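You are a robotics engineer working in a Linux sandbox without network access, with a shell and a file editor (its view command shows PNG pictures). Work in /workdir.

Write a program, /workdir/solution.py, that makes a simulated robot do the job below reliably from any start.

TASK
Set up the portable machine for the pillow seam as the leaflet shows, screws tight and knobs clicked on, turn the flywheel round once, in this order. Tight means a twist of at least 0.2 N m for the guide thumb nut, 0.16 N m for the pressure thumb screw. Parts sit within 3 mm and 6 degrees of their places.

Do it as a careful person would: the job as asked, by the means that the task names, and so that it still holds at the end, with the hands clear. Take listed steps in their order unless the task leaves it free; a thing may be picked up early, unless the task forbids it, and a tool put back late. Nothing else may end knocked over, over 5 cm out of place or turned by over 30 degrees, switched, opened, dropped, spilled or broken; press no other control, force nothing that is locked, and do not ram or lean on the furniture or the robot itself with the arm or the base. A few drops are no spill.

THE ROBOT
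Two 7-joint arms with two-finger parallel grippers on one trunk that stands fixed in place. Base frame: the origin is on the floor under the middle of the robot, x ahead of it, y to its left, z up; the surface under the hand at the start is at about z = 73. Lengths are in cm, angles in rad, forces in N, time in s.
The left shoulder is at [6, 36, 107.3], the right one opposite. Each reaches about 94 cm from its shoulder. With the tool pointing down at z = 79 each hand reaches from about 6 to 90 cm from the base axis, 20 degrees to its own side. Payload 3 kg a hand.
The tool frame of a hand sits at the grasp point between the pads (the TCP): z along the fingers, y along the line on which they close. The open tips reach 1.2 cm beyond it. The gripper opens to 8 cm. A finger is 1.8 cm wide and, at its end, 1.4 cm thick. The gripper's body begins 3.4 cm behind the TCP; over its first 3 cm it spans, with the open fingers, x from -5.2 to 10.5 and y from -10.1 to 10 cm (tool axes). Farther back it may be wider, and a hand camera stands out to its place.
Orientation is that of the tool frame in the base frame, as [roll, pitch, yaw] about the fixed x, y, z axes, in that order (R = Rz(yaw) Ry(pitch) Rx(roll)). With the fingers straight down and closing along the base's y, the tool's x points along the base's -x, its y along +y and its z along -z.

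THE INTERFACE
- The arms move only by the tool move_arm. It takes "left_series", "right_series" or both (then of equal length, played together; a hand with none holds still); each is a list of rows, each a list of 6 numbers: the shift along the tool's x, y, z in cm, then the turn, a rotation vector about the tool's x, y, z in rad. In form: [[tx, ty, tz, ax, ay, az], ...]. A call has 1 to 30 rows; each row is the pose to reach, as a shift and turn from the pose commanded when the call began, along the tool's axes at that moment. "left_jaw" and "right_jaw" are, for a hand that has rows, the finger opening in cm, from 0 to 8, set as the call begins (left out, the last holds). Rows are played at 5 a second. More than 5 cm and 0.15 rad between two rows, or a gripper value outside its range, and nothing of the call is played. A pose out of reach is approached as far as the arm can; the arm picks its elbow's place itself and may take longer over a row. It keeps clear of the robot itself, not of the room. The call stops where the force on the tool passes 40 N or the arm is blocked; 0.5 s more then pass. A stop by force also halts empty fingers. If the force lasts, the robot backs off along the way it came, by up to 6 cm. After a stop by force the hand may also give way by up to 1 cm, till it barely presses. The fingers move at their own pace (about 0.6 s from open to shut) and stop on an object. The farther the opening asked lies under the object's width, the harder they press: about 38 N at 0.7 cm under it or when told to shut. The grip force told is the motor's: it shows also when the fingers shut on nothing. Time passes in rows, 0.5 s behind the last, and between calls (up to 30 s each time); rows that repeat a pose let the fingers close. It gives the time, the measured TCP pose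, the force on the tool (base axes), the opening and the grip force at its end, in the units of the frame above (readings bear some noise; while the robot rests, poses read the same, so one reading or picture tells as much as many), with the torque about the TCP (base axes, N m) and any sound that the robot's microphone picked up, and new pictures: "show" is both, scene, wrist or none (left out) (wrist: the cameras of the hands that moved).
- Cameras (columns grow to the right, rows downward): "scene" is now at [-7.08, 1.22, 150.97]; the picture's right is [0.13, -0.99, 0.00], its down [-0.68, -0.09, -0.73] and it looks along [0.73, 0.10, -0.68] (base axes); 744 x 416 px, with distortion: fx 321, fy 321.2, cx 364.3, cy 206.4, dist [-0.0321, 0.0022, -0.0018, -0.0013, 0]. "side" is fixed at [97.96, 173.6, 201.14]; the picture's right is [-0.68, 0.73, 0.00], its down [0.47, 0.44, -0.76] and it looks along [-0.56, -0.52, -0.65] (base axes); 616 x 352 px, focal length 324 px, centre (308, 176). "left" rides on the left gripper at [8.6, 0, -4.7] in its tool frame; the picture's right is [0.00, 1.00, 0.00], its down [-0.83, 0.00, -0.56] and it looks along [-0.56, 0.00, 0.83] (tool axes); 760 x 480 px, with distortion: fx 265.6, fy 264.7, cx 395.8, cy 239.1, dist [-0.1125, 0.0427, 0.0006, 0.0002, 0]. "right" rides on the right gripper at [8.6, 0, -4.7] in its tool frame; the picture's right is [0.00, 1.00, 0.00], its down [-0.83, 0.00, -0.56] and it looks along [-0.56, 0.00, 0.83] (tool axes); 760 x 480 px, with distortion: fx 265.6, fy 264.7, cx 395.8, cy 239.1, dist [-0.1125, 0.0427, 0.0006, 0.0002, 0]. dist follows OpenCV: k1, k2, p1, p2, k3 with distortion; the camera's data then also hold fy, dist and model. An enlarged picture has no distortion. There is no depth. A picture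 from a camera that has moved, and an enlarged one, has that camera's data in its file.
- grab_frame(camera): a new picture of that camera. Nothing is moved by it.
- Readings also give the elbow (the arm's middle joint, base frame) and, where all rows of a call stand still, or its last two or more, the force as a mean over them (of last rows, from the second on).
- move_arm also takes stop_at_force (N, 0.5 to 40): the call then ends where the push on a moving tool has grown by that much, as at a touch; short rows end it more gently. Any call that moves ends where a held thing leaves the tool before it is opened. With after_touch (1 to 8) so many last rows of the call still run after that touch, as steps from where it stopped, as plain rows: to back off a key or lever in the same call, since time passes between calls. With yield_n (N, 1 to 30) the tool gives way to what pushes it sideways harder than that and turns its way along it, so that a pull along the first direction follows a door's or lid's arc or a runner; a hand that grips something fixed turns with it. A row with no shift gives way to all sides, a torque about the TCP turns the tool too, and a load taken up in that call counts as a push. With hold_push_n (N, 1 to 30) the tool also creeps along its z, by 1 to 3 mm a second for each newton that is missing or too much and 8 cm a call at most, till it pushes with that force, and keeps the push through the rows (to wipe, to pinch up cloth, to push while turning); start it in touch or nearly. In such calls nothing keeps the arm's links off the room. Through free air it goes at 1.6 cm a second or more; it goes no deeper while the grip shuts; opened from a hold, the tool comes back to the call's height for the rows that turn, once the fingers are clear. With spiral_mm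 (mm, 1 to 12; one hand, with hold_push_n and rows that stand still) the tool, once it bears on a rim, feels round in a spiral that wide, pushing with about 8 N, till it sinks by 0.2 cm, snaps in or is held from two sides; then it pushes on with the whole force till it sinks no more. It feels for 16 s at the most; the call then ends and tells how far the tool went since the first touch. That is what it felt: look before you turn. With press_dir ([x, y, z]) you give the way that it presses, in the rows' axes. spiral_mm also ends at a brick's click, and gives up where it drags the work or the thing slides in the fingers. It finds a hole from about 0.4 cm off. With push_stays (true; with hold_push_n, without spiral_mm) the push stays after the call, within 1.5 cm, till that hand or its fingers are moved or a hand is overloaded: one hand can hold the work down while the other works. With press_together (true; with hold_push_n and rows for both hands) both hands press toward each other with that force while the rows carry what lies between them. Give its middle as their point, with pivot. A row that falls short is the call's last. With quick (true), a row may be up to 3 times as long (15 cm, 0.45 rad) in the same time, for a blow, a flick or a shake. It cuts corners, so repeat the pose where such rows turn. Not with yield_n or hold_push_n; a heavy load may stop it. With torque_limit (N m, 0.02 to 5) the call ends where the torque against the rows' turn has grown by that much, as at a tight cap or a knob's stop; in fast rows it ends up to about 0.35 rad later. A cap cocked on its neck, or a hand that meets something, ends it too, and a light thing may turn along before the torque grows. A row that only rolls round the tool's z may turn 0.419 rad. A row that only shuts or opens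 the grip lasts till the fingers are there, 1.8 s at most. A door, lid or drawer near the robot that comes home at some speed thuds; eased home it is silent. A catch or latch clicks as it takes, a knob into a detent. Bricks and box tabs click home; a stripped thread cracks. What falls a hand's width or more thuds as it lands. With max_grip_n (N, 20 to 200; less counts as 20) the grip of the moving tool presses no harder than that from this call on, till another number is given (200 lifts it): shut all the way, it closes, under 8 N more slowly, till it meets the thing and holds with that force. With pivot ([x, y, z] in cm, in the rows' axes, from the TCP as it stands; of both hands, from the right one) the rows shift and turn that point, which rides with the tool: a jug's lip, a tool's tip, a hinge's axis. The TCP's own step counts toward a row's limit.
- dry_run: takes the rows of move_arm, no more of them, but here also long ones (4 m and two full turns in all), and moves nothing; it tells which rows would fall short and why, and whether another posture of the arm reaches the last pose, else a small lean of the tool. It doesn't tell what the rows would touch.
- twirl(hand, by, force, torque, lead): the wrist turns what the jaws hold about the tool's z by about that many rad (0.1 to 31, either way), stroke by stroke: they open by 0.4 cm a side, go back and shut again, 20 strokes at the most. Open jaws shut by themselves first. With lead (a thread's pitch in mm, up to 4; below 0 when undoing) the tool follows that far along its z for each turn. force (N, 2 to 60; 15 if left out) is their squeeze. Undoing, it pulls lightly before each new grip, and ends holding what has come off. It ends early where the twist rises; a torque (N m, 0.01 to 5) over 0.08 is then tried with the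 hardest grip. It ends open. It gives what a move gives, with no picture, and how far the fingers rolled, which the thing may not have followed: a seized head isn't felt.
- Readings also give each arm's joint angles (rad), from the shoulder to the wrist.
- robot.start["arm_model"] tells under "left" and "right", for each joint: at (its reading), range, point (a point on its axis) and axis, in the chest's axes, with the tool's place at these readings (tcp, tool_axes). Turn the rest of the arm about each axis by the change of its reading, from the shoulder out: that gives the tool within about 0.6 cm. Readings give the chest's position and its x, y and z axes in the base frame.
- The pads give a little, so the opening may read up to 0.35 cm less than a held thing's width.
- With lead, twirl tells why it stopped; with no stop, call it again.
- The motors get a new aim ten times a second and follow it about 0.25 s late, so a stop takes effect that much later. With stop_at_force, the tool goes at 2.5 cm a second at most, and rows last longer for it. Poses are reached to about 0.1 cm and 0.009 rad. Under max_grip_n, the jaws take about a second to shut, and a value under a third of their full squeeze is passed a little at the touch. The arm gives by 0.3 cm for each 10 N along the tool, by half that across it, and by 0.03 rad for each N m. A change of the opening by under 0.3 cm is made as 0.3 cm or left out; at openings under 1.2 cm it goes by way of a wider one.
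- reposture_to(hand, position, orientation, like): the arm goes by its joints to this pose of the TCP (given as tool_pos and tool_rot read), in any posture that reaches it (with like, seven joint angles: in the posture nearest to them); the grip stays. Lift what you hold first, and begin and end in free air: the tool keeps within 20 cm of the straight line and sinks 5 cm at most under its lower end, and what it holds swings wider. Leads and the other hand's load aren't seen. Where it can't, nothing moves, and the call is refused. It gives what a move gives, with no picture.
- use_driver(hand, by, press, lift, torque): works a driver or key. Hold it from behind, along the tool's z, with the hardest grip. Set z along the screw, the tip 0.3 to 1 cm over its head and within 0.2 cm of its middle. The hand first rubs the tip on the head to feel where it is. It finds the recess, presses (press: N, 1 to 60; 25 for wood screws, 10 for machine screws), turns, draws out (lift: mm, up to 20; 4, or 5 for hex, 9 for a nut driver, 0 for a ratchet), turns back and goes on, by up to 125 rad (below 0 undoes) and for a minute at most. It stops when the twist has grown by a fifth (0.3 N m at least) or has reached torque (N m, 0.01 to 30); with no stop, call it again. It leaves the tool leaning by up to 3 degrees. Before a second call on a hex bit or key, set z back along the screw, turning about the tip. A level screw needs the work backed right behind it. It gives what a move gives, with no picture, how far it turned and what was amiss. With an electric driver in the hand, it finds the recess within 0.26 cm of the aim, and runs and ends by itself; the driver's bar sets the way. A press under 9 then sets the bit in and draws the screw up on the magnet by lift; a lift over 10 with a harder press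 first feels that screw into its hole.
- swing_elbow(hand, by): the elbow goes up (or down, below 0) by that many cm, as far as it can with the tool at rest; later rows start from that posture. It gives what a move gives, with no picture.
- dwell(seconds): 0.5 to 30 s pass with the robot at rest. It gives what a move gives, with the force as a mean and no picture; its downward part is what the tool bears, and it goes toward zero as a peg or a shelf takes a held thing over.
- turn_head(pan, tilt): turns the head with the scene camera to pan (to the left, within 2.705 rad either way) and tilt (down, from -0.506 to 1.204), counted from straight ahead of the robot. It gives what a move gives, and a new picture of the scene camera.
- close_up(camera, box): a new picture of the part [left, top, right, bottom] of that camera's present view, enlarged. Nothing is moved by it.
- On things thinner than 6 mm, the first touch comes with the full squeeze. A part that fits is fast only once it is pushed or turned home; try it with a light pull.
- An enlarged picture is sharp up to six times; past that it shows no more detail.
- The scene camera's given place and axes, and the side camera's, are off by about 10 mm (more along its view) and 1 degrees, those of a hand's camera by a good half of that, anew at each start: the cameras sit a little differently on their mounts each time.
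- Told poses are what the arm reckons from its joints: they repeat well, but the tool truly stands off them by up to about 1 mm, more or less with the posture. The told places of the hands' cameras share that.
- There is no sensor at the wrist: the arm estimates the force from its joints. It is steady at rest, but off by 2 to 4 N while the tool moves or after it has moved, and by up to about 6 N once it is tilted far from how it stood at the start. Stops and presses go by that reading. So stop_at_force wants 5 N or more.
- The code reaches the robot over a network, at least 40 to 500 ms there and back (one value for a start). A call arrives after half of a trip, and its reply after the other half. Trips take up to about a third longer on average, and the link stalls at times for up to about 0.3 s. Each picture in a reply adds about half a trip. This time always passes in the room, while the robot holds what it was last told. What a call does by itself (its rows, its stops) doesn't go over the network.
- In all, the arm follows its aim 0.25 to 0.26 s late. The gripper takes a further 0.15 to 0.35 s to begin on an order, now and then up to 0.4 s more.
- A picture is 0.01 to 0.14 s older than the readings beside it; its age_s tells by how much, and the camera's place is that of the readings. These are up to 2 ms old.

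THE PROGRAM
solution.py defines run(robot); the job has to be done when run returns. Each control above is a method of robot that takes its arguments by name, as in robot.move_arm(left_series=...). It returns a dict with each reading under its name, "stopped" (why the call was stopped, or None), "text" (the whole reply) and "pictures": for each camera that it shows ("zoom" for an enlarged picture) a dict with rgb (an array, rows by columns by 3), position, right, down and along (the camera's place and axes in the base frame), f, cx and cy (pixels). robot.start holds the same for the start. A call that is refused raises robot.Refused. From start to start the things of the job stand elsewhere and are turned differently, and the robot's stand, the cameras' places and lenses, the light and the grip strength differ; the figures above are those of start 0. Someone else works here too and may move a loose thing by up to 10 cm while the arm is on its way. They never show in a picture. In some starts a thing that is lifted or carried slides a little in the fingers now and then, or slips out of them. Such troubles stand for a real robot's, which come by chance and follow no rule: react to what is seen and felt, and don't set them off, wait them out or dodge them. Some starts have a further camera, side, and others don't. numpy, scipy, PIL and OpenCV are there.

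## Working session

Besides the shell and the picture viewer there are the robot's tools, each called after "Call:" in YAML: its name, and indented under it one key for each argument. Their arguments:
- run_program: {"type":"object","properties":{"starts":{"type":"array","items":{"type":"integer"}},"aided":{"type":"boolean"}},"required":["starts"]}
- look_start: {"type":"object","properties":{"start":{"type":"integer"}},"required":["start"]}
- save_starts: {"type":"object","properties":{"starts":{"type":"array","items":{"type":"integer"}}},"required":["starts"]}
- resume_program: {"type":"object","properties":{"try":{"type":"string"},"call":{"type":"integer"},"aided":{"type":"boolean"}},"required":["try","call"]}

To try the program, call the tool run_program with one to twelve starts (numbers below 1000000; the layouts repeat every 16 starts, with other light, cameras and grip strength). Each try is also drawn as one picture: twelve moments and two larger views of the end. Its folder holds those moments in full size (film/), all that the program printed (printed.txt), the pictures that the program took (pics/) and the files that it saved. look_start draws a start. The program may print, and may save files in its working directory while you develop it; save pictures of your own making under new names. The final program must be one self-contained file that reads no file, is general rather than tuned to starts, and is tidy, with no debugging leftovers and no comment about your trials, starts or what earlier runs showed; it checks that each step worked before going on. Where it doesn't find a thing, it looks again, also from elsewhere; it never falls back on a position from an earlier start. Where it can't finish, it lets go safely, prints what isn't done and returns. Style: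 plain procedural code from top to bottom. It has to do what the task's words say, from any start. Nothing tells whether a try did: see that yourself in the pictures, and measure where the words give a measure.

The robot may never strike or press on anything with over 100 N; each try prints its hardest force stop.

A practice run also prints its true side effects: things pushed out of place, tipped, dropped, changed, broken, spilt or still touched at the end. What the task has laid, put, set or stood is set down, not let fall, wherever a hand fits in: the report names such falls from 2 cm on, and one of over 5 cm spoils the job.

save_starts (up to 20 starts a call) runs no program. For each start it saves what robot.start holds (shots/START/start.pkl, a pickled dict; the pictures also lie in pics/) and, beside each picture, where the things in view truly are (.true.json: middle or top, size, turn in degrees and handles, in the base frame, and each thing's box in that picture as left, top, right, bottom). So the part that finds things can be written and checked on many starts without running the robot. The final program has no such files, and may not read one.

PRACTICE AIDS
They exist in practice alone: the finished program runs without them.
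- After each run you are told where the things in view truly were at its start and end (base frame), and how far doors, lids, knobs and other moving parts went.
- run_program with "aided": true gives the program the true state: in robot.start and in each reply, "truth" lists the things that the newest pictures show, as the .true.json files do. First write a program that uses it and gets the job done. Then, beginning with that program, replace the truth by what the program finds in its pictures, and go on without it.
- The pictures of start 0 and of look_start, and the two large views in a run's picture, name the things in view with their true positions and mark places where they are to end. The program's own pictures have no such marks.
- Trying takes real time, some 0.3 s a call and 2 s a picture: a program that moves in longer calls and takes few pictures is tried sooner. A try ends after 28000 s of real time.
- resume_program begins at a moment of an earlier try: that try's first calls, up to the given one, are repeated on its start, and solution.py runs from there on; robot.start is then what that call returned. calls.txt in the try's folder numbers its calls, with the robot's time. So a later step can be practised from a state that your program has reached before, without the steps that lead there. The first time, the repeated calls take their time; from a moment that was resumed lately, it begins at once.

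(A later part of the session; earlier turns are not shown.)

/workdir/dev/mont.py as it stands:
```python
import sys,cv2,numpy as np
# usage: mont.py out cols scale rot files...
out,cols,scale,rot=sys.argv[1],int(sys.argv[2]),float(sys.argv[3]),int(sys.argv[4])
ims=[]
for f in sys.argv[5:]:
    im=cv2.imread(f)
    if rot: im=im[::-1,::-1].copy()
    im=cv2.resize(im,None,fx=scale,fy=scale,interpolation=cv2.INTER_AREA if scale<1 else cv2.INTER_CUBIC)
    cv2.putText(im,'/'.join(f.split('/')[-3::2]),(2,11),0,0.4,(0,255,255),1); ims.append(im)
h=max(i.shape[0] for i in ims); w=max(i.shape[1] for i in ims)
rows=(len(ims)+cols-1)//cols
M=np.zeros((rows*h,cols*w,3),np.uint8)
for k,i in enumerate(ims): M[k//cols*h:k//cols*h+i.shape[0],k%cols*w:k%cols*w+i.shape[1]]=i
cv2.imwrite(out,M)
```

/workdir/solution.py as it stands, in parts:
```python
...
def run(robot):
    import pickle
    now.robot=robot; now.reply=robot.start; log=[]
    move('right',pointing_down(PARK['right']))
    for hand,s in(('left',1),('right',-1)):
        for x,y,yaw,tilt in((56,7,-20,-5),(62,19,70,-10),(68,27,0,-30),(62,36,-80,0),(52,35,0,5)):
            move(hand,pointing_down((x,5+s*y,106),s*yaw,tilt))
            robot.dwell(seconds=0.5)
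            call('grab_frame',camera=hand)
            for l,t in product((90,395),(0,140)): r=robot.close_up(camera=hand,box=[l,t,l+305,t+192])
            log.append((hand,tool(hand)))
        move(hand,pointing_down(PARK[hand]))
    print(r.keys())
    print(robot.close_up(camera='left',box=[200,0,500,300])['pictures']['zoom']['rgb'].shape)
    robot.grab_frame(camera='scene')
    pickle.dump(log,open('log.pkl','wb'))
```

Call:
run_program:
  starts: [0,1,2,3,4,5,9,10,13,14]
  aided: true

```text
start 0: the program crashed; ended at 11 s after 8 calls; force stops 0; side effects: none; picture: runs/014_start0/film.png
truly, at the start (base frame, cm): portable machine middle [62.8, 28.0, 84.2], turned 1.0 degrees; bobbin case middle [51.8, 43.0, 74.4], turned -90.0 degrees; wound bobbin middle [56.5, 50.5, 74.3], turned 9.0 degrees; throat plate middle [61.3, 43.5, 74.7], turned -90.0 degrees; bobbin cover middle [51.8, 54.7, 74.5], turned -90.0 degrees; half-inch edge guide middle [72.6, 44.0, 74.3], turned -90.0 degrees; bed extension middle [69.2, 54.0, 75.6], turned -90.0 degrees; spool felt middle [66.8, -13.5, 74.7], turned -90.0 degrees; top spool middle [53.0, -24.0, 75.9], turned 144.0 degrees; spare bobbin middle [55.4, -19.2, 74.3], turned -5.0 degrees; guide thumb nut middle [46.4, 42.5, 74.0], turned 92.0 degrees; pressure thumb screw middle [83.4, -21.5, 73.8], turned 113.0 degrees; tension knob middle [65.7, -2.1, 73.8], turned 170.0 degrees; width knob middle [75.5, -16.6, 74.5], turned -126.0 degrees; spool holder pin middle [63.4, -22.5, 74.5], turned -148.0 degrees; spool cap middle [52.3, -14.9, 74.3], turned 59.0 degrees
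truly, at the end (base frame, cm): portable machine middle [62.8, 28.0, 84.2], turned 1.0 degrees; bobbin case middle [51.8, 43.0, 74.4], turned -90.0 degrees; wound bobbin middle [56.5, 50.5, 74.3], turned 9.0 degrees; throat plate middle [61.3, 43.5, 74.7], turned -90.0 degrees; bobbin cover middle [51.8, 54.7, 74.5], turned -90.0 degrees; half-inch edge guide middle [72.6, 44.0, 74.3], turned -90.0 degrees; bed extension middle [69.2, 54.0, 75.6], turned -90.0 degrees; spool felt middle [66.8, -13.5, 74.7], turned -90.0 degrees; top spool middle [53.0, -24.0, 75.9], turned 144.0 degrees; spare bobbin middle [55.4, -19.2, 74.3], turned -5.0 degrees; guide thumb nut middle [46.4, 42.5, 74.0], turned 92.0 degrees; pressure thumb screw middle [83.4, -21.5, 73.8], turned 113.0 degrees; tension knob middle [65.7, -2.1, 73.8], turned 170.0 degrees; width knob middle [75.5, -16.6, 74.5], turned -126.0 degrees; spool holder pin middle [63.4, -22.5, 74.5], turned -148.0 degrees; spool cap middle [52.3, -14.9, 74.3], turned 59.0 degrees
right [ 42. -36. 108.] [42.0, -35.99, 107.99] [3.141, 0.0, -3.141] [0.183, -0.606, -0.168, 2.62, -0.105, 1.122, 0.091] None
left [ 56.  12. 106.] [55.96, 11.93, 105.97] [3.14, -0.087, 2.794] [0.138, 0.084, 0.318, 1.981, -0.021, 1.168, 0.117] None
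Traceback (most recent call last):
  File "solution.py", line 107, in run
    log.append((hand,tool(hand)))
                     ~~~~^^^^^^
  File "solution.py", line 83, in tool
    roll, pitch, yaw = np.degrees(now.reply[hand + "_tool_rot"])
                                  ~~~~~~~~~^^^^^^^^^^^^^^^^^^^^
KeyError: 'left_tool_rot'

start 1: the program crashed; ended at 6 s after 8 calls; force stops 0; side effects: none; picture: runs/014_start1/film.png
truly, at the start (base frame, cm): portable machine middle [70.9, -2.7, 84.2], turned 179.0 degrees; bobbin case middle [56.8, 23.0, 74.4], turned -90.0 degrees; wound bobbin middle [74.7, 27.8, 74.3], turned 35.0 degrees; throat plate middle [66.3, 23.5, 74.7], turned -90.0 degrees; bobbin cover middle [56.8, 34.7, 74.5], turned -90.0 degrees; half-inch edge guide middle [87.8, 19.9, 73.6], turned -162.0 degrees; bed extension middle [74.2, 34.0, 75.6], turned -90.0 degrees; spool felt middle [71.8, -33.5, 74.7], turned -90.0 degrees; top spool middle [74.4, -39.8, 75.9], turned 3.0 degrees; spare bobbin middle [75.4, -47.4, 73.6], turned 73.0 degrees; guide thumb nut middle [63.6, 33.2, 74.4], turned 37.0 degrees; pressure thumb screw middle [87.5, -36.3, 73.8], turned -93.0 degrees; tension knob middle [69.4, -23.5, 73.8], turned -76.0 degrees; width knob middle [85.5, -24.8, 73.8], turned -168.0 degrees; spool holder pin middle [68.5, -43.7, 74.7], turned -135.0 degrees; spool cap middle [57.3, -36.0, 74.3], turned -82.0 degrees
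truly, at the end (base frame, cm): portable machine middle [70.9, -2.7, 84.2], turned 179.0 degrees; bobbin case middle [56.8, 23.0, 74.4], turned -90.0 degrees; wound bobbin middle [74.7, 27.8, 74.3], turned 35.0 degrees; throat plate middle [66.3, 23.5, 74.7], turned -90.0 degrees; bobbin cover middle [56.8, 34.7, 74.5], turned -90.0 degrees; half-inch edge guide middle [87.8, 19.9, 73.6], turned -162.0 degrees; bed extension middle [74.2, 34.0, 75.6], turned -90.0 degrees; spool felt middle [71.8, -33.5, 74.7], turned -90.0 degrees; top spool middle [74.4, -39.8, 75.9], turned 3.0 degrees; spare bobbin middle [75.4, -47.4, 73.6], turned 73.0 degrees; guide thumb nut middle [63.6, 33.2, 74.4], turned 37.0 degrees; pressure thumb screw middle [87.5, -36.3, 73.8], turned -93.0 degrees; tension knob middle [69.4, -23.5, 73.8], turned -76.0 degrees; width knob middle [85.5, -24.8, 73.8], turned -168.0 degrees; spool holder pin middle [68.5, -43.7, 74.7], turned -135.0 degrees; spool cap middle [57.3, -36.0, 74.3], turned -82.0 degrees
right [ 42. -36. 108.] [41.97, -35.97, 108.0] [3.141, 0.002, 3.142] [0.028, -0.599, -0.024, 2.621, -0.014, 1.117, 0.014] None
left [ 56.  12. 106.] [55.94, 12.04, 106.0] [3.14, -0.091, 2.791] [0.288, 0.08, 0.162, 1.981, -0.007, 1.173, 0.101] None
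Traceback (most recent call last):
  File "solution.py", line 107, in run
    log.append((hand,tool(hand)))
                     ~~~~^^^^^^
  File "solution.py", line 83, in tool
    roll, pitch, yaw = np.degrees(now.reply[hand + "_tool_rot"])
                                  ~~~~~~~~~^^^^^^^^^^^^^^^^^^^^
KeyError: 'left_tool_rot'

start 2: the program crashed; ended at 6 s after 8 calls; force stops 0; side effects: none; picture: runs/014_start2/film.png
truly, at the start (base frame, cm): portable machine middle [67.0, -1.2, 84.2], turned 96.0 degrees; bobbin case middle [46.8, 28.0, 74.4], turned -90.0 degrees; wound bobbin middle [44.4, 32.2, 74.3], turned -10.0 degrees; throat plate middle [56.3, 28.5, 74.7], turned -90.0 degrees; bobbin cover middle [46.8, 39.7, 74.5], turned -90.0 degrees; half-inch edge guide middle [67.6, 29.0, 74.3], turned -90.0 degrees; bed extension middle [64.2, 39.0, 75.6], turned -90.0 degrees; spool felt middle [61.8, -28.5, 74.7], turned -90.0 degrees; top spool middle [51.7, -36.2, 75.9], turned -171.0 degrees; spare bobbin middle [45.9, -39.5, 74.3], turned 141.0 degrees; guide thumb nut middle [59.8, 34.1, 74.4], turned 82.0 degrees; pressure thumb screw middle [71.1, -30.2, 74.5], turned 145.0 degrees; tension knob middle [50.4, -31.6, 74.5], turned 86.0 degrees; width knob middle [75.7, -36.6, 73.8], turned 102.0 degrees; spool holder pin middle [56.3, -37.6, 74.5], turned 176.0 degrees; spool cap middle [42.7, -18.0, 73.6], turned -31.0 degrees
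truly, at the end (base frame, cm): portable machine middle [67.0, -1.2, 84.2], turned 96.0 degrees; bobbin case middle [46.8, 28.0, 74.4], turned -90.0 degrees; wound bobbin middle [44.4, 32.2, 74.3], turned -10.0 degrees; throat plate middle [56.3, 28.5, 74.7], turned -90.0 degrees; bobbin cover middle [46.8, 39.7, 74.5], turned -90.0 degrees; half-inch edge guide middle [67.6, 29.0, 74.3], turned -90.0 degrees; bed extension middle [64.2, 39.0, 75.6], turned -90.0 degrees; spool felt middle [61.8, -28.5, 74.7], turned -90.0 degrees; top spool middle [51.7, -36.2, 75.9], turned -171.0 degrees; spare bobbin middle [45.9, -39.5, 74.3], turned 141.0 degrees; guide thumb nut middle [59.8, 34.1, 74.4], turned 82.0 degrees; pressure thumb screw middle [71.1, -30.2, 74.5], turned 145.0 degrees; tension knob middle [50.4, -31.6, 74.5], turned 86.0 degrees; width knob middle [75.7, -36.6, 73.8], turned 102.0 degrees; spool holder pin middle [56.3, -37.6, 74.5], turned 176.0 degrees; spool cap middle [42.7, -18.0, 73.6], turned -31.0 degrees
right [ 42. -36. 108.] [41.92, -35.93, 107.94] [3.14, 0.002, -3.14] [0.075, -0.602, -0.068, 2.625, -0.04, 1.115, 0.035] None
left [ 56.  12. 106.] [55.97, 11.98, 106.11] [3.136, -0.086, 2.791] [0.227, 0.079, 0.227, 1.981, -0.016, 1.169, 0.11] None
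Traceback (most recent call last):
  File "solution.py", line 107, in run
    log.append((hand,tool(hand)))
                     ~~~~^^^^^^
  File "solution.py", line 83, in tool
    roll, pitch, yaw = np.degrees(now.reply[hand + "_tool_rot"])
                                  ~~~~~~~~~^^^^^^^^^^^^^^^^^^^^
KeyError: 'left_tool_rot'

start 3: the program crashed; ended at 7 s after 8 calls; force stops 0; side effects: none; picture: runs/014_start3/film.png
truly, at the start (base frame, cm): portable machine middle [64.1, 16.4, 84.2], turned 116.0 degrees; bobbin case middle [46.3, 40.8, 74.4], turned 94.0 degrees; wound bobbin middle [44.4, 50.0, 74.3], turned 50.0 degrees; throat plate middle [56.3, 43.5, 74.7], turned -90.0 degrees; bobbin cover middle [46.8, 54.7, 74.5], turned -90.0 degrees; half-inch edge guide middle [67.6, 44.0, 74.3], turned -90.0 degrees; bed extension middle [63.7, 52.7, 75.6], turned 93.0 degrees; spool felt middle [61.8, -13.5, 74.7], turned -90.0 degrees; top spool middle [57.4, -20.8, 75.9], turned -124.0 degrees; spare bobbin middle [62.2, -17.9, 74.3], turned 179.0 degrees; guide thumb nut middle [52.5, 53.5, 74.4], turned -90.0 degrees; pressure thumb screw middle [76.8, -14.7, 73.8], turned -150.0 degrees; tension knob middle [48.6, -15.8, 74.5], turned -132.0 degrees; width knob middle [67.2, -18.8, 74.5], turned 78.0 degrees; spool holder pin middle [61.8, -21.5, 77.1], turned -90.0 degrees; spool cap middle [54.5, -14.9, 74.3], turned -102.0 degrees
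truly, at the end (base frame, cm): portable machine middle [64.1, 16.4, 84.2], turned 116.0 degrees; bobbin case middle [46.3, 40.8, 74.4], turned 94.0 degrees; wound bobbin middle [44.4, 50.0, 74.3], turned 50.0 degrees; throat plate middle [56.3, 43.5, 74.7], turned -90.0 degrees; bobbin cover middle [46.8, 54.7, 74.5], turned -90.0 degrees; half-inch edge guide middle [67.6, 44.0, 74.3], turned -90.0 degrees; bed extension middle [63.7, 52.7, 75.6], turned 93.0 degrees; spool felt middle [61.8, -13.5, 74.7], turned -90.0 degrees; top spool middle [57.4, -20.8, 75.9], turned -124.0 degrees; spare bobbin middle [62.2, -17.9, 74.3], turned 179.0 degrees; guide thumb nut middle [52.5, 53.5, 74.4], turned -90.0 degrees; pressure thumb screw middle [76.8, -14.7, 73.8], turned -150.0 degrees; tension knob middle [48.6, -15.8, 74.5], turned -132.0 degrees; width knob middle [67.2, -18.8, 74.5], turned 78.0 degrees; spool holder pin middle [61.8, -21.5, 77.1], turned -90.0 degrees; spool cap middle [54.5, -14.9, 74.3], turned -102.0 degrees
right [ 42. -36. 108.] [41.95, -36.03, 107.98] [3.138, 0.0, -3.14] [0.281, -0.62, -0.258, 2.62, -0.161, 1.129, 0.136] None
left [ 56.  12. 106.] [56.04, 11.94, 105.98] [3.136, -0.085, 2.791] [0.143, 0.084, 0.312, 1.981, -0.024, 1.166, 0.115] None
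Traceback (most recent call last):
  File "solution.py", line 107, in run
    log.append((hand,tool(hand)))
                     ~~~~^^^^^^
  File "solution.py", line 83, in tool
    roll, pitch, yaw = np.degrees(now.reply[hand + "_tool_rot"])
                                  ~~~~~~~~~^^^^^^^^^^^^^^^^^^^^
KeyError: 'left_tool_rot'

start 4: the program crashed; ended at 9 s after 8 calls; force stops 0; side effects: none; picture: runs/014_start4/film.png
truly, at the start (base frame, cm): portable machine middle [65.3, 13.9, 84.2], turned 44.0 degrees; bobbin case middle [51.8, 38.0, 74.4], turned -90.0 degrees; wound bobbin middle [52.8, 43.2, 74.3], turned 88.0 degrees; throat plate middle [61.3, 38.5, 74.7], turned -90.0 degrees; bobbin cover middle [51.8, 49.7, 74.5], turned -90.0 degrees; half-inch edge guide middle [72.6, 39.0, 74.3], turned -90.0 degrees; bed extension middle [69.2, 49.0, 75.6], turned -90.0 degrees; spool felt middle [66.8, -18.5, 74.7], turned -90.0 degrees; top spool middle [59.6, -24.2, 75.9], turned 138.0 degrees; spare bobbin middle [49.1, -27.1, 74.3], turned -165.0 degrees; guide thumb nut middle [57.2, 46.9, 74.4], turned 113.0 degrees; pressure thumb screw middle [80.9, -8.7, 73.8], turned -27.0 degrees; tension knob middle [53.2, -21.8, 74.5], turned -146.0 degrees; width knob middle [81.4, -26.4, 73.8], turned -113.0 degrees; spool holder pin middle [66.6, -22.9, 74.5], turned 117.0 degrees; spool cap middle [59.1, -16.4, 74.3], turned 105.0 degrees
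truly, at the end (base frame, cm): portable machine middle [65.3, 13.9, 84.2], turned 44.0 degrees; bobbin case middle [51.8, 38.0, 74.4], turned -90.0 degrees; wound bobbin middle [52.8, 43.2, 74.3], turned 88.0 degrees; throat plate middle [61.3, 38.5, 74.7], turned -90.0 degrees; bobbin cover middle [51.8, 49.7, 74.5], turned -90.0 degrees; half-inch edge guide middle [72.6, 39.0, 74.3], turned -90.0 degrees; bed extension middle [69.2, 49.0, 75.6], turned -90.0 degrees; spool felt middle [66.8, -18.5, 74.7], turned -90.0 degrees; top spool middle [59.6, -24.2, 75.9], turned 138.0 degrees; spare bobbin middle [49.1, -27.1, 74.3], turned -165.0 degrees; guide thumb nut middle [57.2, 46.9, 74.4], turned 113.0 degrees; pressure thumb screw middle [80.9, -8.7, 73.8], turned -27.0 degrees; tension knob middle [53.2, -21.8, 74.5], turned -146.0 degrees; width knob middle [81.4, -26.4, 73.8], turned -113.0 degrees; spool holder pin middle [66.6, -22.9, 74.5], turned 117.0 degrees; spool cap middle [59.1, -16.4, 74.3], turned 105.0 degrees
right [ 42. -36. 108.] [41.93, -35.99, 107.98] [3.138, 0.002, 3.141] [0.154, -0.607, -0.14, 2.623, -0.086, 1.121, 0.073] None
left [ 56.  12. 106.] [56.03, 12.07, 105.97] [-3.14, -0.089, 2.794] [0.201, 0.082, 0.25, 1.981, -0.01, 1.169, 0.106] None
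Traceback (most recent call last):
  File "solution.py", line 107, in run
    log.append((hand,tool(hand)))
                     ~~~~^^^^^^
  File "solution.py", line 83, in tool
    roll, pitch, yaw = np.degrees(now.reply[hand + "_tool_rot"])
                                  ~~~~~~~~~^^^^^^^^^^^^^^^^^^^^
KeyError: 'left_tool_rot'

start 5: the program crashed; ended at 7 s after 8 calls; force stops 0; side effects: none; picture: runs/014_start5/film.png
truly, at the start (base frame, cm): portable machine middle [73.2, 8.2, 84.2], turned -88.0 degrees; bobbin case middle [55.4, 35.7, 74.4], turned -136.0 degrees; wound bobbin middle [65.1, 38.6, 74.3], turned 174.0 degrees; throat plate middle [66.3, 33.5, 74.7], turned -90.0 degrees; bobbin cover middle [54.8, 44.8, 74.5], turned -173.0 degrees; half-inch edge guide middle [78.2, 34.4, 74.3], turned -150.0 degrees; bed extension middle [74.2, 44.0, 75.6], turned -90.0 degrees; spool felt middle [71.8, -23.5, 74.7], turned -90.0 degrees; top spool middle [61.1, -32.9, 75.9], turned 126.0 degrees; spare bobbin middle [55.0, -34.2, 74.3], turned -105.0 degrees; guide thumb nut middle [62.5, 43.5, 74.4], turned -90.0 degrees; pressure thumb screw middle [85.0, -19.9, 73.8], turned 141.0 degrees; tension knob middle [70.4, -14.5, 73.8], turned 140.0 degrees; width knob middle [85.1, -33.2, 73.8], turned -107.0 degrees; spool holder pin middle [75.6, -30.4, 74.5], turned -65.0 degrees; spool cap middle [57.6, -11.9, 73.6], turned 128.0 degrees
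truly, at the end (base frame, cm): portable machine middle [73.2, 8.2, 84.2], turned -88.0 degrees; bobbin case middle [55.4, 35.7, 74.4], turned -136.0 degrees; wound bobbin middle [65.1, 38.6, 74.3], turned 174.0 degrees; throat plate middle [66.3, 33.5, 74.7], turned -90.0 degrees; bobbin cover middle [54.8, 44.8, 74.5], turned -173.0 degrees; half-inch edge guide middle [78.2, 34.4, 74.3], turned -150.0 degrees; bed extension middle [74.2, 44.0, 75.6], turned -90.0 degrees; spool felt middle [71.8, -23.5, 74.7], turned -90.0 degrees; top spool middle [61.1, -32.9, 75.9], turned 126.0 degrees; spare bobbin middle [55.0, -34.2, 74.3], turned -105.0 degrees; guide thumb nut middle [62.5, 43.5, 74.4], turned -90.0 degrees; pressure thumb screw middle [85.0, -19.9, 73.8], turned 141.0 degrees; tension knob middle [70.4, -14.5, 73.8], turned 140.0 degrees; width knob middle [85.1, -33.2, 73.8], turned -107.0 degrees; spool holder pin middle [75.6, -30.4, 74.5], turned -65.0 degrees; spool cap middle [57.6, -11.9, 73.6], turned 128.0 degrees
right [ 42. -36. 108.] [42.09, -35.99, 107.98] [3.142, 0.0, -3.141] [0.077, -0.593, -0.07, 2.618, -0.044, 1.117, 0.038] None
left [ 56.  12. 106.] [55.96, 11.98, 106.0] [3.14, -0.085, 2.791] [0.225, 0.08, 0.227, 1.983, -0.012, 1.168, 0.106] None
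Traceback (most recent call last):
  File "solution.py", line 107, in run
    log.append((hand,tool(hand)))
                     ~~~~^^^^^^
  File "solution.py", line 83, in tool
    roll, pitch, yaw = np.degrees(now.reply[hand + "_tool_rot"])
                                  ~~~~~~~~~^^^^^^^^^^^^^^^^^^^^
KeyError: 'left_tool_rot'

start 9: the program crashed; ended at 10 s after 8 calls; force stops 0; side effects: none; picture: runs/014_start9/film.png
truly, at the start (base frame, cm): portable machine middle [77.0, 11.1, 84.2], turned 171.0 degrees; bobbin case middle [60.9, 32.9, 74.4], turned -89.0 degrees; wound bobbin middle [62.0, 39.1, 74.3], turned 85.0 degrees; throat plate middle [70.4, 33.6, 74.7], turned -89.0 degrees; bobbin cover middle [60.6, 44.5, 74.5], turned -89.0 degrees; half-inch edge guide middle [81.7, 34.3, 74.3], turned -89.0 degrees; bed extension middle [78.0, 44.3, 75.6], turned -89.0 degrees; spool felt middle [76.8, -23.5, 74.7], turned -90.0 degrees; top spool middle [69.2, -31.5, 75.9], turned -90.0 degrees; spare bobbin middle [61.8, -31.5, 74.3], turned -90.0 degrees; guide thumb nut middle [66.3, 43.5, 74.4], turned -89.0 degrees; pressure thumb screw middle [83.6, -26.4, 74.5], turned -165.0 degrees; tension knob middle [58.7, -13.1, 73.8], turned -95.0 degrees; width knob middle [90.7, -18.8, 73.8], turned -50.0 degrees; spool holder pin middle [74.9, -28.9, 74.5], turned 9.0 degrees; spool cap middle [75.5, -15.0, 73.6], turned -92.0 degrees
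truly, at the end (base frame, cm): portable machine middle [77.0, 11.1, 84.2], turned 171.0 degrees; bobbin case middle [60.9, 32.9, 74.4], turned -89.0 degrees; wound bobbin middle [62.0, 39.1, 74.3], turned 85.0 degrees; throat plate middle [70.4, 33.6, 74.7], turned -89.0 degrees; bobbin cover middle [60.6, 44.5, 74.5], turned -89.0 degrees; half-inch edge guide middle [81.7, 34.3, 74.3], turned -89.0 degrees; bed extension middle [78.0, 44.3, 75.6], turned -89.0 degrees; spool felt middle [76.8, -23.5, 74.7], turned -90.0 degrees; top spool middle [69.2, -31.5, 75.9], turned -90.0 degrees; spare bobbin middle [61.8, -31.5, 74.3], turned -90.0 degrees; guide thumb nut middle [66.3, 43.5, 74.4], turned -89.0 degrees; pressure thumb screw middle [83.6, -26.4, 74.5], turned -165.0 degrees; tension knob middle [58.7, -13.1, 73.8], turned -95.0 degrees; width knob middle [90.7, -18.8, 73.8], turned -50.0 degrees; spool holder pin middle [74.9, -28.9, 74.5], turned 9.0 degrees; spool cap middle [75.5, -15.0, 73.6], turned -92.0 degrees
right [ 42. -36. 108.] [42.02, -36.06, 108.03] [3.141, 0.0, -3.141] [0.141, -0.602, -0.129, 2.62, -0.082, 1.121, 0.07] None
left [ 56.  12. 106.] [56.0, 12.01, 106.01] [3.138, -0.091, 2.793] [0.209, 0.084, 0.243, 1.977, -0.016, 1.173, 0.11] None
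Traceback (most recent call last):
  File "solution.py", line 107, in run
    log.append((hand,tool(hand)))
                     ~~~~^^^^^^
  File "solution.py", line 83, in tool
    roll, pitch, yaw = np.degrees(now.reply[hand + "_tool_rot"])
                                  ~~~~~~~~~^^^^^^^^^^^^^^^^^^^^
KeyError: 'left_tool_rot'

start 10: the program crashed; ended at 6 s after 8 calls; force stops 0; side effects: none; picture: runs/014_start10/film.png
truly, at the start (base frame, cm): portable machine middle [59.0, 1.4, 84.2], turned -8.0 degrees; bobbin case middle [46.8, 28.0, 74.4], turned -90.0 degrees; wound bobbin middle [50.1, 34.5, 74.3], turned -108.0 degrees; throat plate middle [56.3, 28.5, 74.7], turned -90.0 degrees; bobbin cover middle [46.8, 39.7, 74.5], turned -90.0 degrees; half-inch edge guide middle [81.6, 20.0, 73.6], turned -67.0 degrees; bed extension middle [64.2, 39.0, 75.6], turned -90.0 degrees; spool felt middle [63.3, -29.2, 74.7], turned -91.0 degrees; top spool middle [53.1, -38.6, 75.9], turned 126.0 degrees; spare bobbin middle [48.2, -37.0, 74.3], turned -91.0 degrees; guide thumb nut middle [52.5, 38.5, 74.4], turned -90.0 degrees; pressure thumb screw middle [76.6, -37.9, 73.8], turned 163.0 degrees; tension knob middle [47.9, -21.6, 73.8], turned -9.0 degrees; width knob middle [74.3, -20.3, 73.8], turned -58.0 degrees; spool holder pin middle [62.3, -38.6, 74.5], turned -82.0 degrees; spool cap middle [48.6, -16.0, 73.6], turned 37.0 degrees
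truly, at the end (base frame, cm): portable machine middle [59.0, 1.4, 84.2], turned -8.0 degrees; bobbin case middle [46.8, 28.0, 74.4], turned -90.0 degrees; wound bobbin middle [50.1, 34.5, 74.3], turned -108.0 degrees; throat plate middle [56.3, 28.5, 74.7], turned -90.0 degrees; bobbin cover middle [46.8, 39.7, 74.5], turned -90.0 degrees; half-inch edge guide middle [81.6, 20.0, 73.6], turned -67.0 degrees; bed extension middle [64.2, 39.0, 75.6], turned -90.0 degrees; spool felt middle [63.3, -29.2, 74.7], turned -91.0 degrees; top spool middle [53.1, -38.6, 75.9], turned 126.0 degrees; spare bobbin middle [48.2, -37.0, 74.3], turned -91.0 degrees; guide thumb nut middle [52.5, 38.5, 74.4], turned -90.0 degrees; pressure thumb screw middle [76.6, -37.9, 73.8], turned 163.0 degrees; tension knob middle [47.9, -21.6, 73.8], turned -9.0 degrees; width knob middle [74.3, -20.3, 73.8], turned -58.0 degrees; spool holder pin middle [62.3, -38.6, 74.5], turned -82.0 degrees; spool cap middle [48.6, -16.0, 73.6], turned 37.0 degrees
right [ 42. -36. 108.] [41.88, -36.04, 108.02] [3.14, 0.002, -3.136] [0.127, -0.606, -0.119, 2.623, -0.072, 1.122, 0.056] None
left [ 56.  12. 106.] [55.93, 11.9, 106.05] [3.14, -0.089, 2.789] [0.209, 0.082, 0.244, 1.977, -0.014, 1.171, 0.108] None
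Traceback (most recent call last):
  File "solution.py", line 107, in run
    log.append((hand,tool(hand)))
                     ~~~~^^^^^^
  File "solution.py", line 83, in tool
    roll, pitch, yaw = np.degrees(now.reply[hand + "_tool_rot"])
                                  ~~~~~~~~~^^^^^^^^^^^^^^^^^^^^
KeyError: 'left_tool_rot'

start 13: the program crashed; ended at 7 s after 8 calls; force stops 0; side effects: none; picture: runs/014_start13/film.png
truly, at the start (base frame, cm): portable machine middle [53.3, -4.9, 84.2], turned 128.0 degrees; bobbin case middle [41.9, 21.2, 74.4], turned -105.0 degrees; wound bobbin middle [46.8, 16.1, 73.6], turned -7.0 degrees; throat plate middle [51.3, 23.5, 74.7], turned -90.0 degrees; bobbin cover middle [48.6, 30.3, 74.5], turned -100.0 degrees; half-inch edge guide middle [65.3, 24.9, 74.3], turned -46.0 degrees; bed extension middle [59.2, 34.0, 75.6], turned -90.0 degrees; spool felt middle [56.8, -33.5, 74.7], turned -90.0 degrees; top spool middle [50.3, -44.2, 75.9], turned 86.0 degrees; spare bobbin middle [36.1, -40.0, 73.6], turned -92.0 degrees; guide thumb nut middle [42.1, 29.5, 74.4], turned 128.0 degrees; pressure thumb screw middle [71.5, -30.7, 73.8], turned -146.0 degrees; tension knob middle [41.8, -33.5, 74.5], turned -90.0 degrees; width knob middle [64.8, -31.6, 74.5], turned -10.0 degrees; spool holder pin middle [41.8, -41.8, 74.5], turned 104.0 degrees; spool cap middle [51.8, -34.8, 74.3], turned -13.0 degrees
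truly, at the end (base frame, cm): portable machine middle [53.3, -4.9, 84.2], turned 128.0 degrees; bobbin case middle [41.9, 21.2, 74.4], turned -105.0 degrees; wound bobbin middle [46.8, 16.1, 73.6], turned -7.0 degrees; throat plate middle [51.3, 23.5, 74.7], turned -90.0 degrees; bobbin cover middle [48.6, 30.3, 74.5], turned -100.0 degrees; half-inch edge guide middle [65.3, 24.9, 74.3], turned -46.0 degrees; bed extension middle [59.2, 34.0, 75.6], turned -90.0 degrees; spool felt middle [56.8, -33.5, 74.7], turned -90.0 degrees; top spool middle [50.3, -44.2, 75.9], turned 86.0 degrees; spare bobbin middle [36.1, -40.0, 73.6], turned -92.0 degrees; guide thumb nut middle [42.1, 29.5, 74.4], turned 128.0 degrees; pressure thumb screw middle [71.5, -30.7, 73.8], turned -146.0 degrees; tension knob middle [41.8, -33.5, 74.5], turned -90.0 degrees; width knob middle [64.8, -31.6, 74.5], turned -10.0 degrees; spool holder pin middle [41.8, -41.8, 74.5], turned 104.0 degrees; spool cap middle [51.8, -34.8, 74.3], turned -13.0 degrees
right [ 42. -36. 108.] [41.91, -36.05, 107.96] [3.14, 0.003, -3.141] [0.023, -0.602, -0.023, 2.627, -0.012, 1.115, 0.01] None
left [ 56.  12. 106.] [55.98, 11.99, 106.05] [-3.14, -0.086, 2.789] [0.264, 0.077, 0.187, 1.983, -0.005, 1.168, 0.099] None
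Traceback (most recent call last):
  File "solution.py", line 107, in run
    log.append((hand,tool(hand)))
                     ~~~~^^^^^^
  File "solution.py", line 83, in tool
    roll, pitch, yaw = np.degrees(now.reply[hand + "_tool_rot"])
                                  ~~~~~~~~~^^^^^^^^^^^^^^^^^^^^
KeyError: 'left_tool_rot'

start 14: the program crashed; ended at 6 s after 8 calls; force stops 0; side effects: none; picture: runs/014_start14/film.png
truly, at the start (base frame, cm): portable machine middle [59.6, 15.6, 84.2], turned -7.0 degrees; bobbin case middle [46.9, 41.2, 74.4], turned -83.0 degrees; wound bobbin middle [55.9, 48.1, 74.3], turned -178.0 degrees; throat plate middle [56.2, 42.8, 74.7], turned -83.0 degrees; bobbin cover middle [45.1, 46.4, 74.5], turned 85.0 degrees; half-inch edge guide middle [78.0, 36.4, 73.6], turned -149.0 degrees; bed extension middle [62.9, 54.1, 75.6], turned -83.0 degrees; spool felt middle [61.8, -13.5, 74.7], turned -90.0 degrees; top spool middle [45.1, -20.0, 75.9], turned 157.0 degrees; spare bobbin middle [49.6, -19.7, 74.3], turned -62.0 degrees; guide thumb nut middle [51.3, 52.3, 74.4], turned -83.0 degrees; pressure thumb screw middle [69.2, -21.5, 74.5], turned -90.0 degrees; tension knob middle [58.3, -5.2, 73.8], turned 90.0 degrees; width knob middle [75.4, -9.8, 73.8], turned 161.0 degrees; spool holder pin middle [64.2, -18.0, 74.5], turned -2.0 degrees; spool cap middle [43.5, -2.0, 73.6], turned -164.0 degrees
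truly, at the end (base frame, cm): portable machine middle [59.6, 15.6, 84.2], turned -7.0 degrees; bobbin case middle [46.9, 41.2, 74.4], turned -83.0 degrees; wound bobbin middle [55.9, 48.1, 74.3], turned -178.0 degrees; throat plate middle [56.2, 42.8, 74.7], turned -83.0 degrees; bobbin cover middle [45.1, 46.4, 74.5], turned 85.0 degrees; half-inch edge guide middle [78.0, 36.4, 73.6], turned -149.0 degrees; bed extension middle [62.9, 54.1, 75.6], turned -83.0 degrees; spool felt middle [61.8, -13.5, 74.7], turned -90.0 degrees; top spool middle [45.1, -20.0, 75.9], turned 157.0 degrees; spare bobbin middle [49.6, -19.7, 74.3], turned -62.0 degrees; guide thumb nut middle [51.3, 52.3, 74.4], turned -83.0 degrees; pressure thumb screw middle [69.2, -21.5, 74.5], turned -90.0 degrees; tension knob middle [58.3, -5.2, 73.8], turned 90.0 degrees; width knob middle [75.4, -9.8, 73.8], turned 161.0 degrees; spool holder pin middle [64.2, -18.0, 74.5], turned -2.0 degrees; spool cap middle [43.5, -2.0, 73.6], turned -164.0 degrees
right [ 42. -36. 108.] [41.97, -36.01, 107.97] [3.138, 0.002, -3.14] [0.195, -0.609, -0.18, 2.621, -0.11, 1.122, 0.093] None
left [ 56.  12. 106.] [55.92, 12.01, 106.03] [3.138, -0.089, 2.789] [0.23, 0.079, 0.222, 1.983, -0.014, 1.171, 0.106] None
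Traceback (most recent call last):
  File "solution.py", line 107, in run
    log.append((hand,tool(hand)))
                     ~~~~^^^^^^
  File "solution.py", line 83, in tool
    roll, pitch, yaw = np.degrees(now.reply[hand + "_tool_rot"])
                                  ~~~~~~~~~^^^^^^^^^^^^^^^^^^^^
KeyError: 'left_tool_rot'
```

```bash
cd /workdir; ls runs; ls runs/014_start0 runs/014_start0/pics | grep -v json | tr '\n' ' '; df -h . | tail -1
```

```text
002_start0
003_start0
004_start0
005_start5
006_start5
007_start5
008_start5
009_start5
010_start0
010_start5
011_start5
012_start5
013_start3
014_start0
014_start1
014_start10
014_start13
014_start14
014_start2
014_start3
014_start4
014_start5
014_start9
runs/014_start0: calls.txt film film.png pics printed.txt solution.py  runs/014_start0/pics: 000_left.png 000_right.png 000_scene.png 000_side.png 005_left.png 006_zoom.png 007_zoom.png 008_zoom.png 009_zoom.png /dev/vda        252G  1.7G   80G   3% /
```

```bash
cd /workdir; sed -i "s/call('grab_frame',camera=hand)/robot.grab_frame(camera=hand)/; s/        print(hand, np.round(path.*/        LOG.append((hand,path[:30][-1],reply[hand+'_joint angles'],reply['stopped'],tool(hand)))/; s/^PARK=/LOG=[]; PARK=/; s/pickle.dump(log,/pickle.dump((log,LOG,robot.start['arm_model']),/" solution.py; python3 -m pyflakes solution.py; tail -32 solution.py
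```

```text
    return now.reply
def tool(hand):
    roll, pitch, yaw = np.degrees(now.reply[hand + "_tool_rot"])
    return frame(now.reply[hand + "_tool_pos"], yaw, pitch, roll)
def move(hand, *poses, step=4.0, turn_rad=0.13, jaw=None, **options):
    start = tool(hand)
    path = [p for a, b in zip((start,) + poses, poses) for p in between(a, b, step, turn_rad)]
    if jaw is not None: options[hand + "_jaw"] = jaw
    while path:
        rows = [to_twist(inverse(start) @ p).tolist() for p in path[:30]]
        reply = call("move_arm", **{hand + "_series": rows}, **options)
        LOG.append((hand,path[:30][-1],reply[hand+'_joint angles'],reply['stopped'],tool(hand)))
        if reply["stopped"]: return False
        start, path = path[:30][-1], path[30:]
    return True
LOG=[]; PARK={'left':(42,44,108),'right':(42,-36,108)}
def run(robot):
    import pickle
    now.robot=robot; now.reply=robot.start; log=[]
    move('right',pointing_down(PARK['right']))
    for hand,s in(('left',1),('right',-1)):
        for x,y,yaw,tilt in((56,7,-20,-5),(62,19,70,-10),(68,27,0,-30),(62,36,-80,0),(52,35,0,5)):
            move(hand,pointing_down((x,5+s*y,106),s*yaw,tilt))
            robot.dwell(seconds=0.5)
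            robot.grab_frame(camera=hand)
            for l,t in product((90,395),(0,140)): r=robot.close_up(camera=hand,box=[l,t,l+305,t+192])
            log.append((hand,tool(hand)))
        move(hand,pointing_down(PARK[hand]))
    print(r.keys())
    print(robot.close_up(camera='left',box=[200,0,500,300])['pictures']['zoom']['rgb'].shape)
    robot.grab_frame(camera='scene')
    pickle.dump((log,LOG,robot.start['arm_model']),open('log.pkl','wb'))
python3.13: No module named pyflakes
```

Call:
run_program:
  starts: [0]
  aided: true

```text
start 0: the program ran to its end; ended at 92 s after 75 calls; force stops 0; side effects: none; picture: runs/015_start0/film.png
truly, at the start (base frame, cm): portable machine middle [62.8, 28.0, 84.2], turned 1.0 degrees; bobbin case middle [51.8, 43.0, 74.4], turned -90.0 degrees; wound bobbin middle [56.5, 50.5, 74.3], turned 9.0 degrees; throat plate middle [61.3, 43.5, 74.7], turned -90.0 degrees; bobbin cover middle [51.8, 54.7, 74.5], turned -90.0 degrees; half-inch edge guide middle [72.6, 44.0, 74.3], turned -90.0 degrees; bed extension middle [69.2, 54.0, 75.6], turned -90.0 degrees; spool felt middle [66.8, -13.5, 74.7], turned -90.0 degrees; top spool middle [53.0, -24.0, 75.9], turned 144.0 degrees; spare bobbin middle [55.4, -19.2, 74.3], turned -5.0 degrees; guide thumb nut middle [46.4, 42.5, 74.0], turned 92.0 degrees; pressure thumb screw middle [83.4, -21.5, 73.8], turned 113.0 degrees; tension knob middle [65.7, -2.1, 73.8], turned 170.0 degrees; width knob middle [75.5, -16.6, 74.5], turned -126.0 degrees; spool holder pin middle [63.4, -22.5, 74.5], turned -148.0 degrees; spool cap middle [52.3, -14.9, 74.3], turned 59.0 degrees
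truly, at the end (base frame, cm): portable machine middle [62.8, 28.0, 84.2], turned 1.0 degrees; bobbin case middle [51.8, 43.0, 74.4], turned -90.0 degrees; wound bobbin middle [56.5, 50.5, 74.3], turned 9.0 degrees; throat plate middle [61.3, 43.5, 74.7], turned -90.0 degrees; bobbin cover middle [51.8, 54.7, 74.5], turned -90.0 degrees; half-inch edge guide middle [72.6, 44.0, 74.3], turned -90.0 degrees; bed extension middle [69.2, 54.0, 75.6], turned -90.0 degrees; spool felt middle [66.8, -13.5, 74.7], turned -90.0 degrees; top spool middle [53.0, -24.0, 75.9], turned 144.0 degrees; spare bobbin middle [55.4, -19.2, 74.3], turned -5.0 degrees; guide thumb nut middle [46.4, 42.5, 74.0], turned 92.0 degrees; pressure thumb screw middle [83.4, -21.5, 73.8], turned 113.0 degrees; tension knob middle [65.7, -2.1, 73.8], turned 170.0 degrees; width knob middle [75.5, -16.6, 74.5], turned -126.0 degrees; spool holder pin middle [63.4, -22.5, 74.5], turned -148.0 degrees; spool cap middle [52.3, -14.9, 74.3], turned 59.0 degrees
dict_keys(['stopped', 'text', '2.31 times; it has an f, cx and cy of its own', 'truth', 'pictures'])
(479, 760, 3)
```

```bash
cd /workdir; python3 dev/mont.py pics/a.png 3 0.65 1 runs/015_start0/pics/0[0-9][1-9]_left.png runs/015_start0/pics/0[1-9]0_left.png runs/015_start0/pics/0[1-9]?_right.png 2>/dev/null || python3 dev/mont.py pics/a.png 3 0.65 1 $(ls runs/015_start0/pics/*{left,right}.png | grep -v 000_)
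```

```text
(no output)
```

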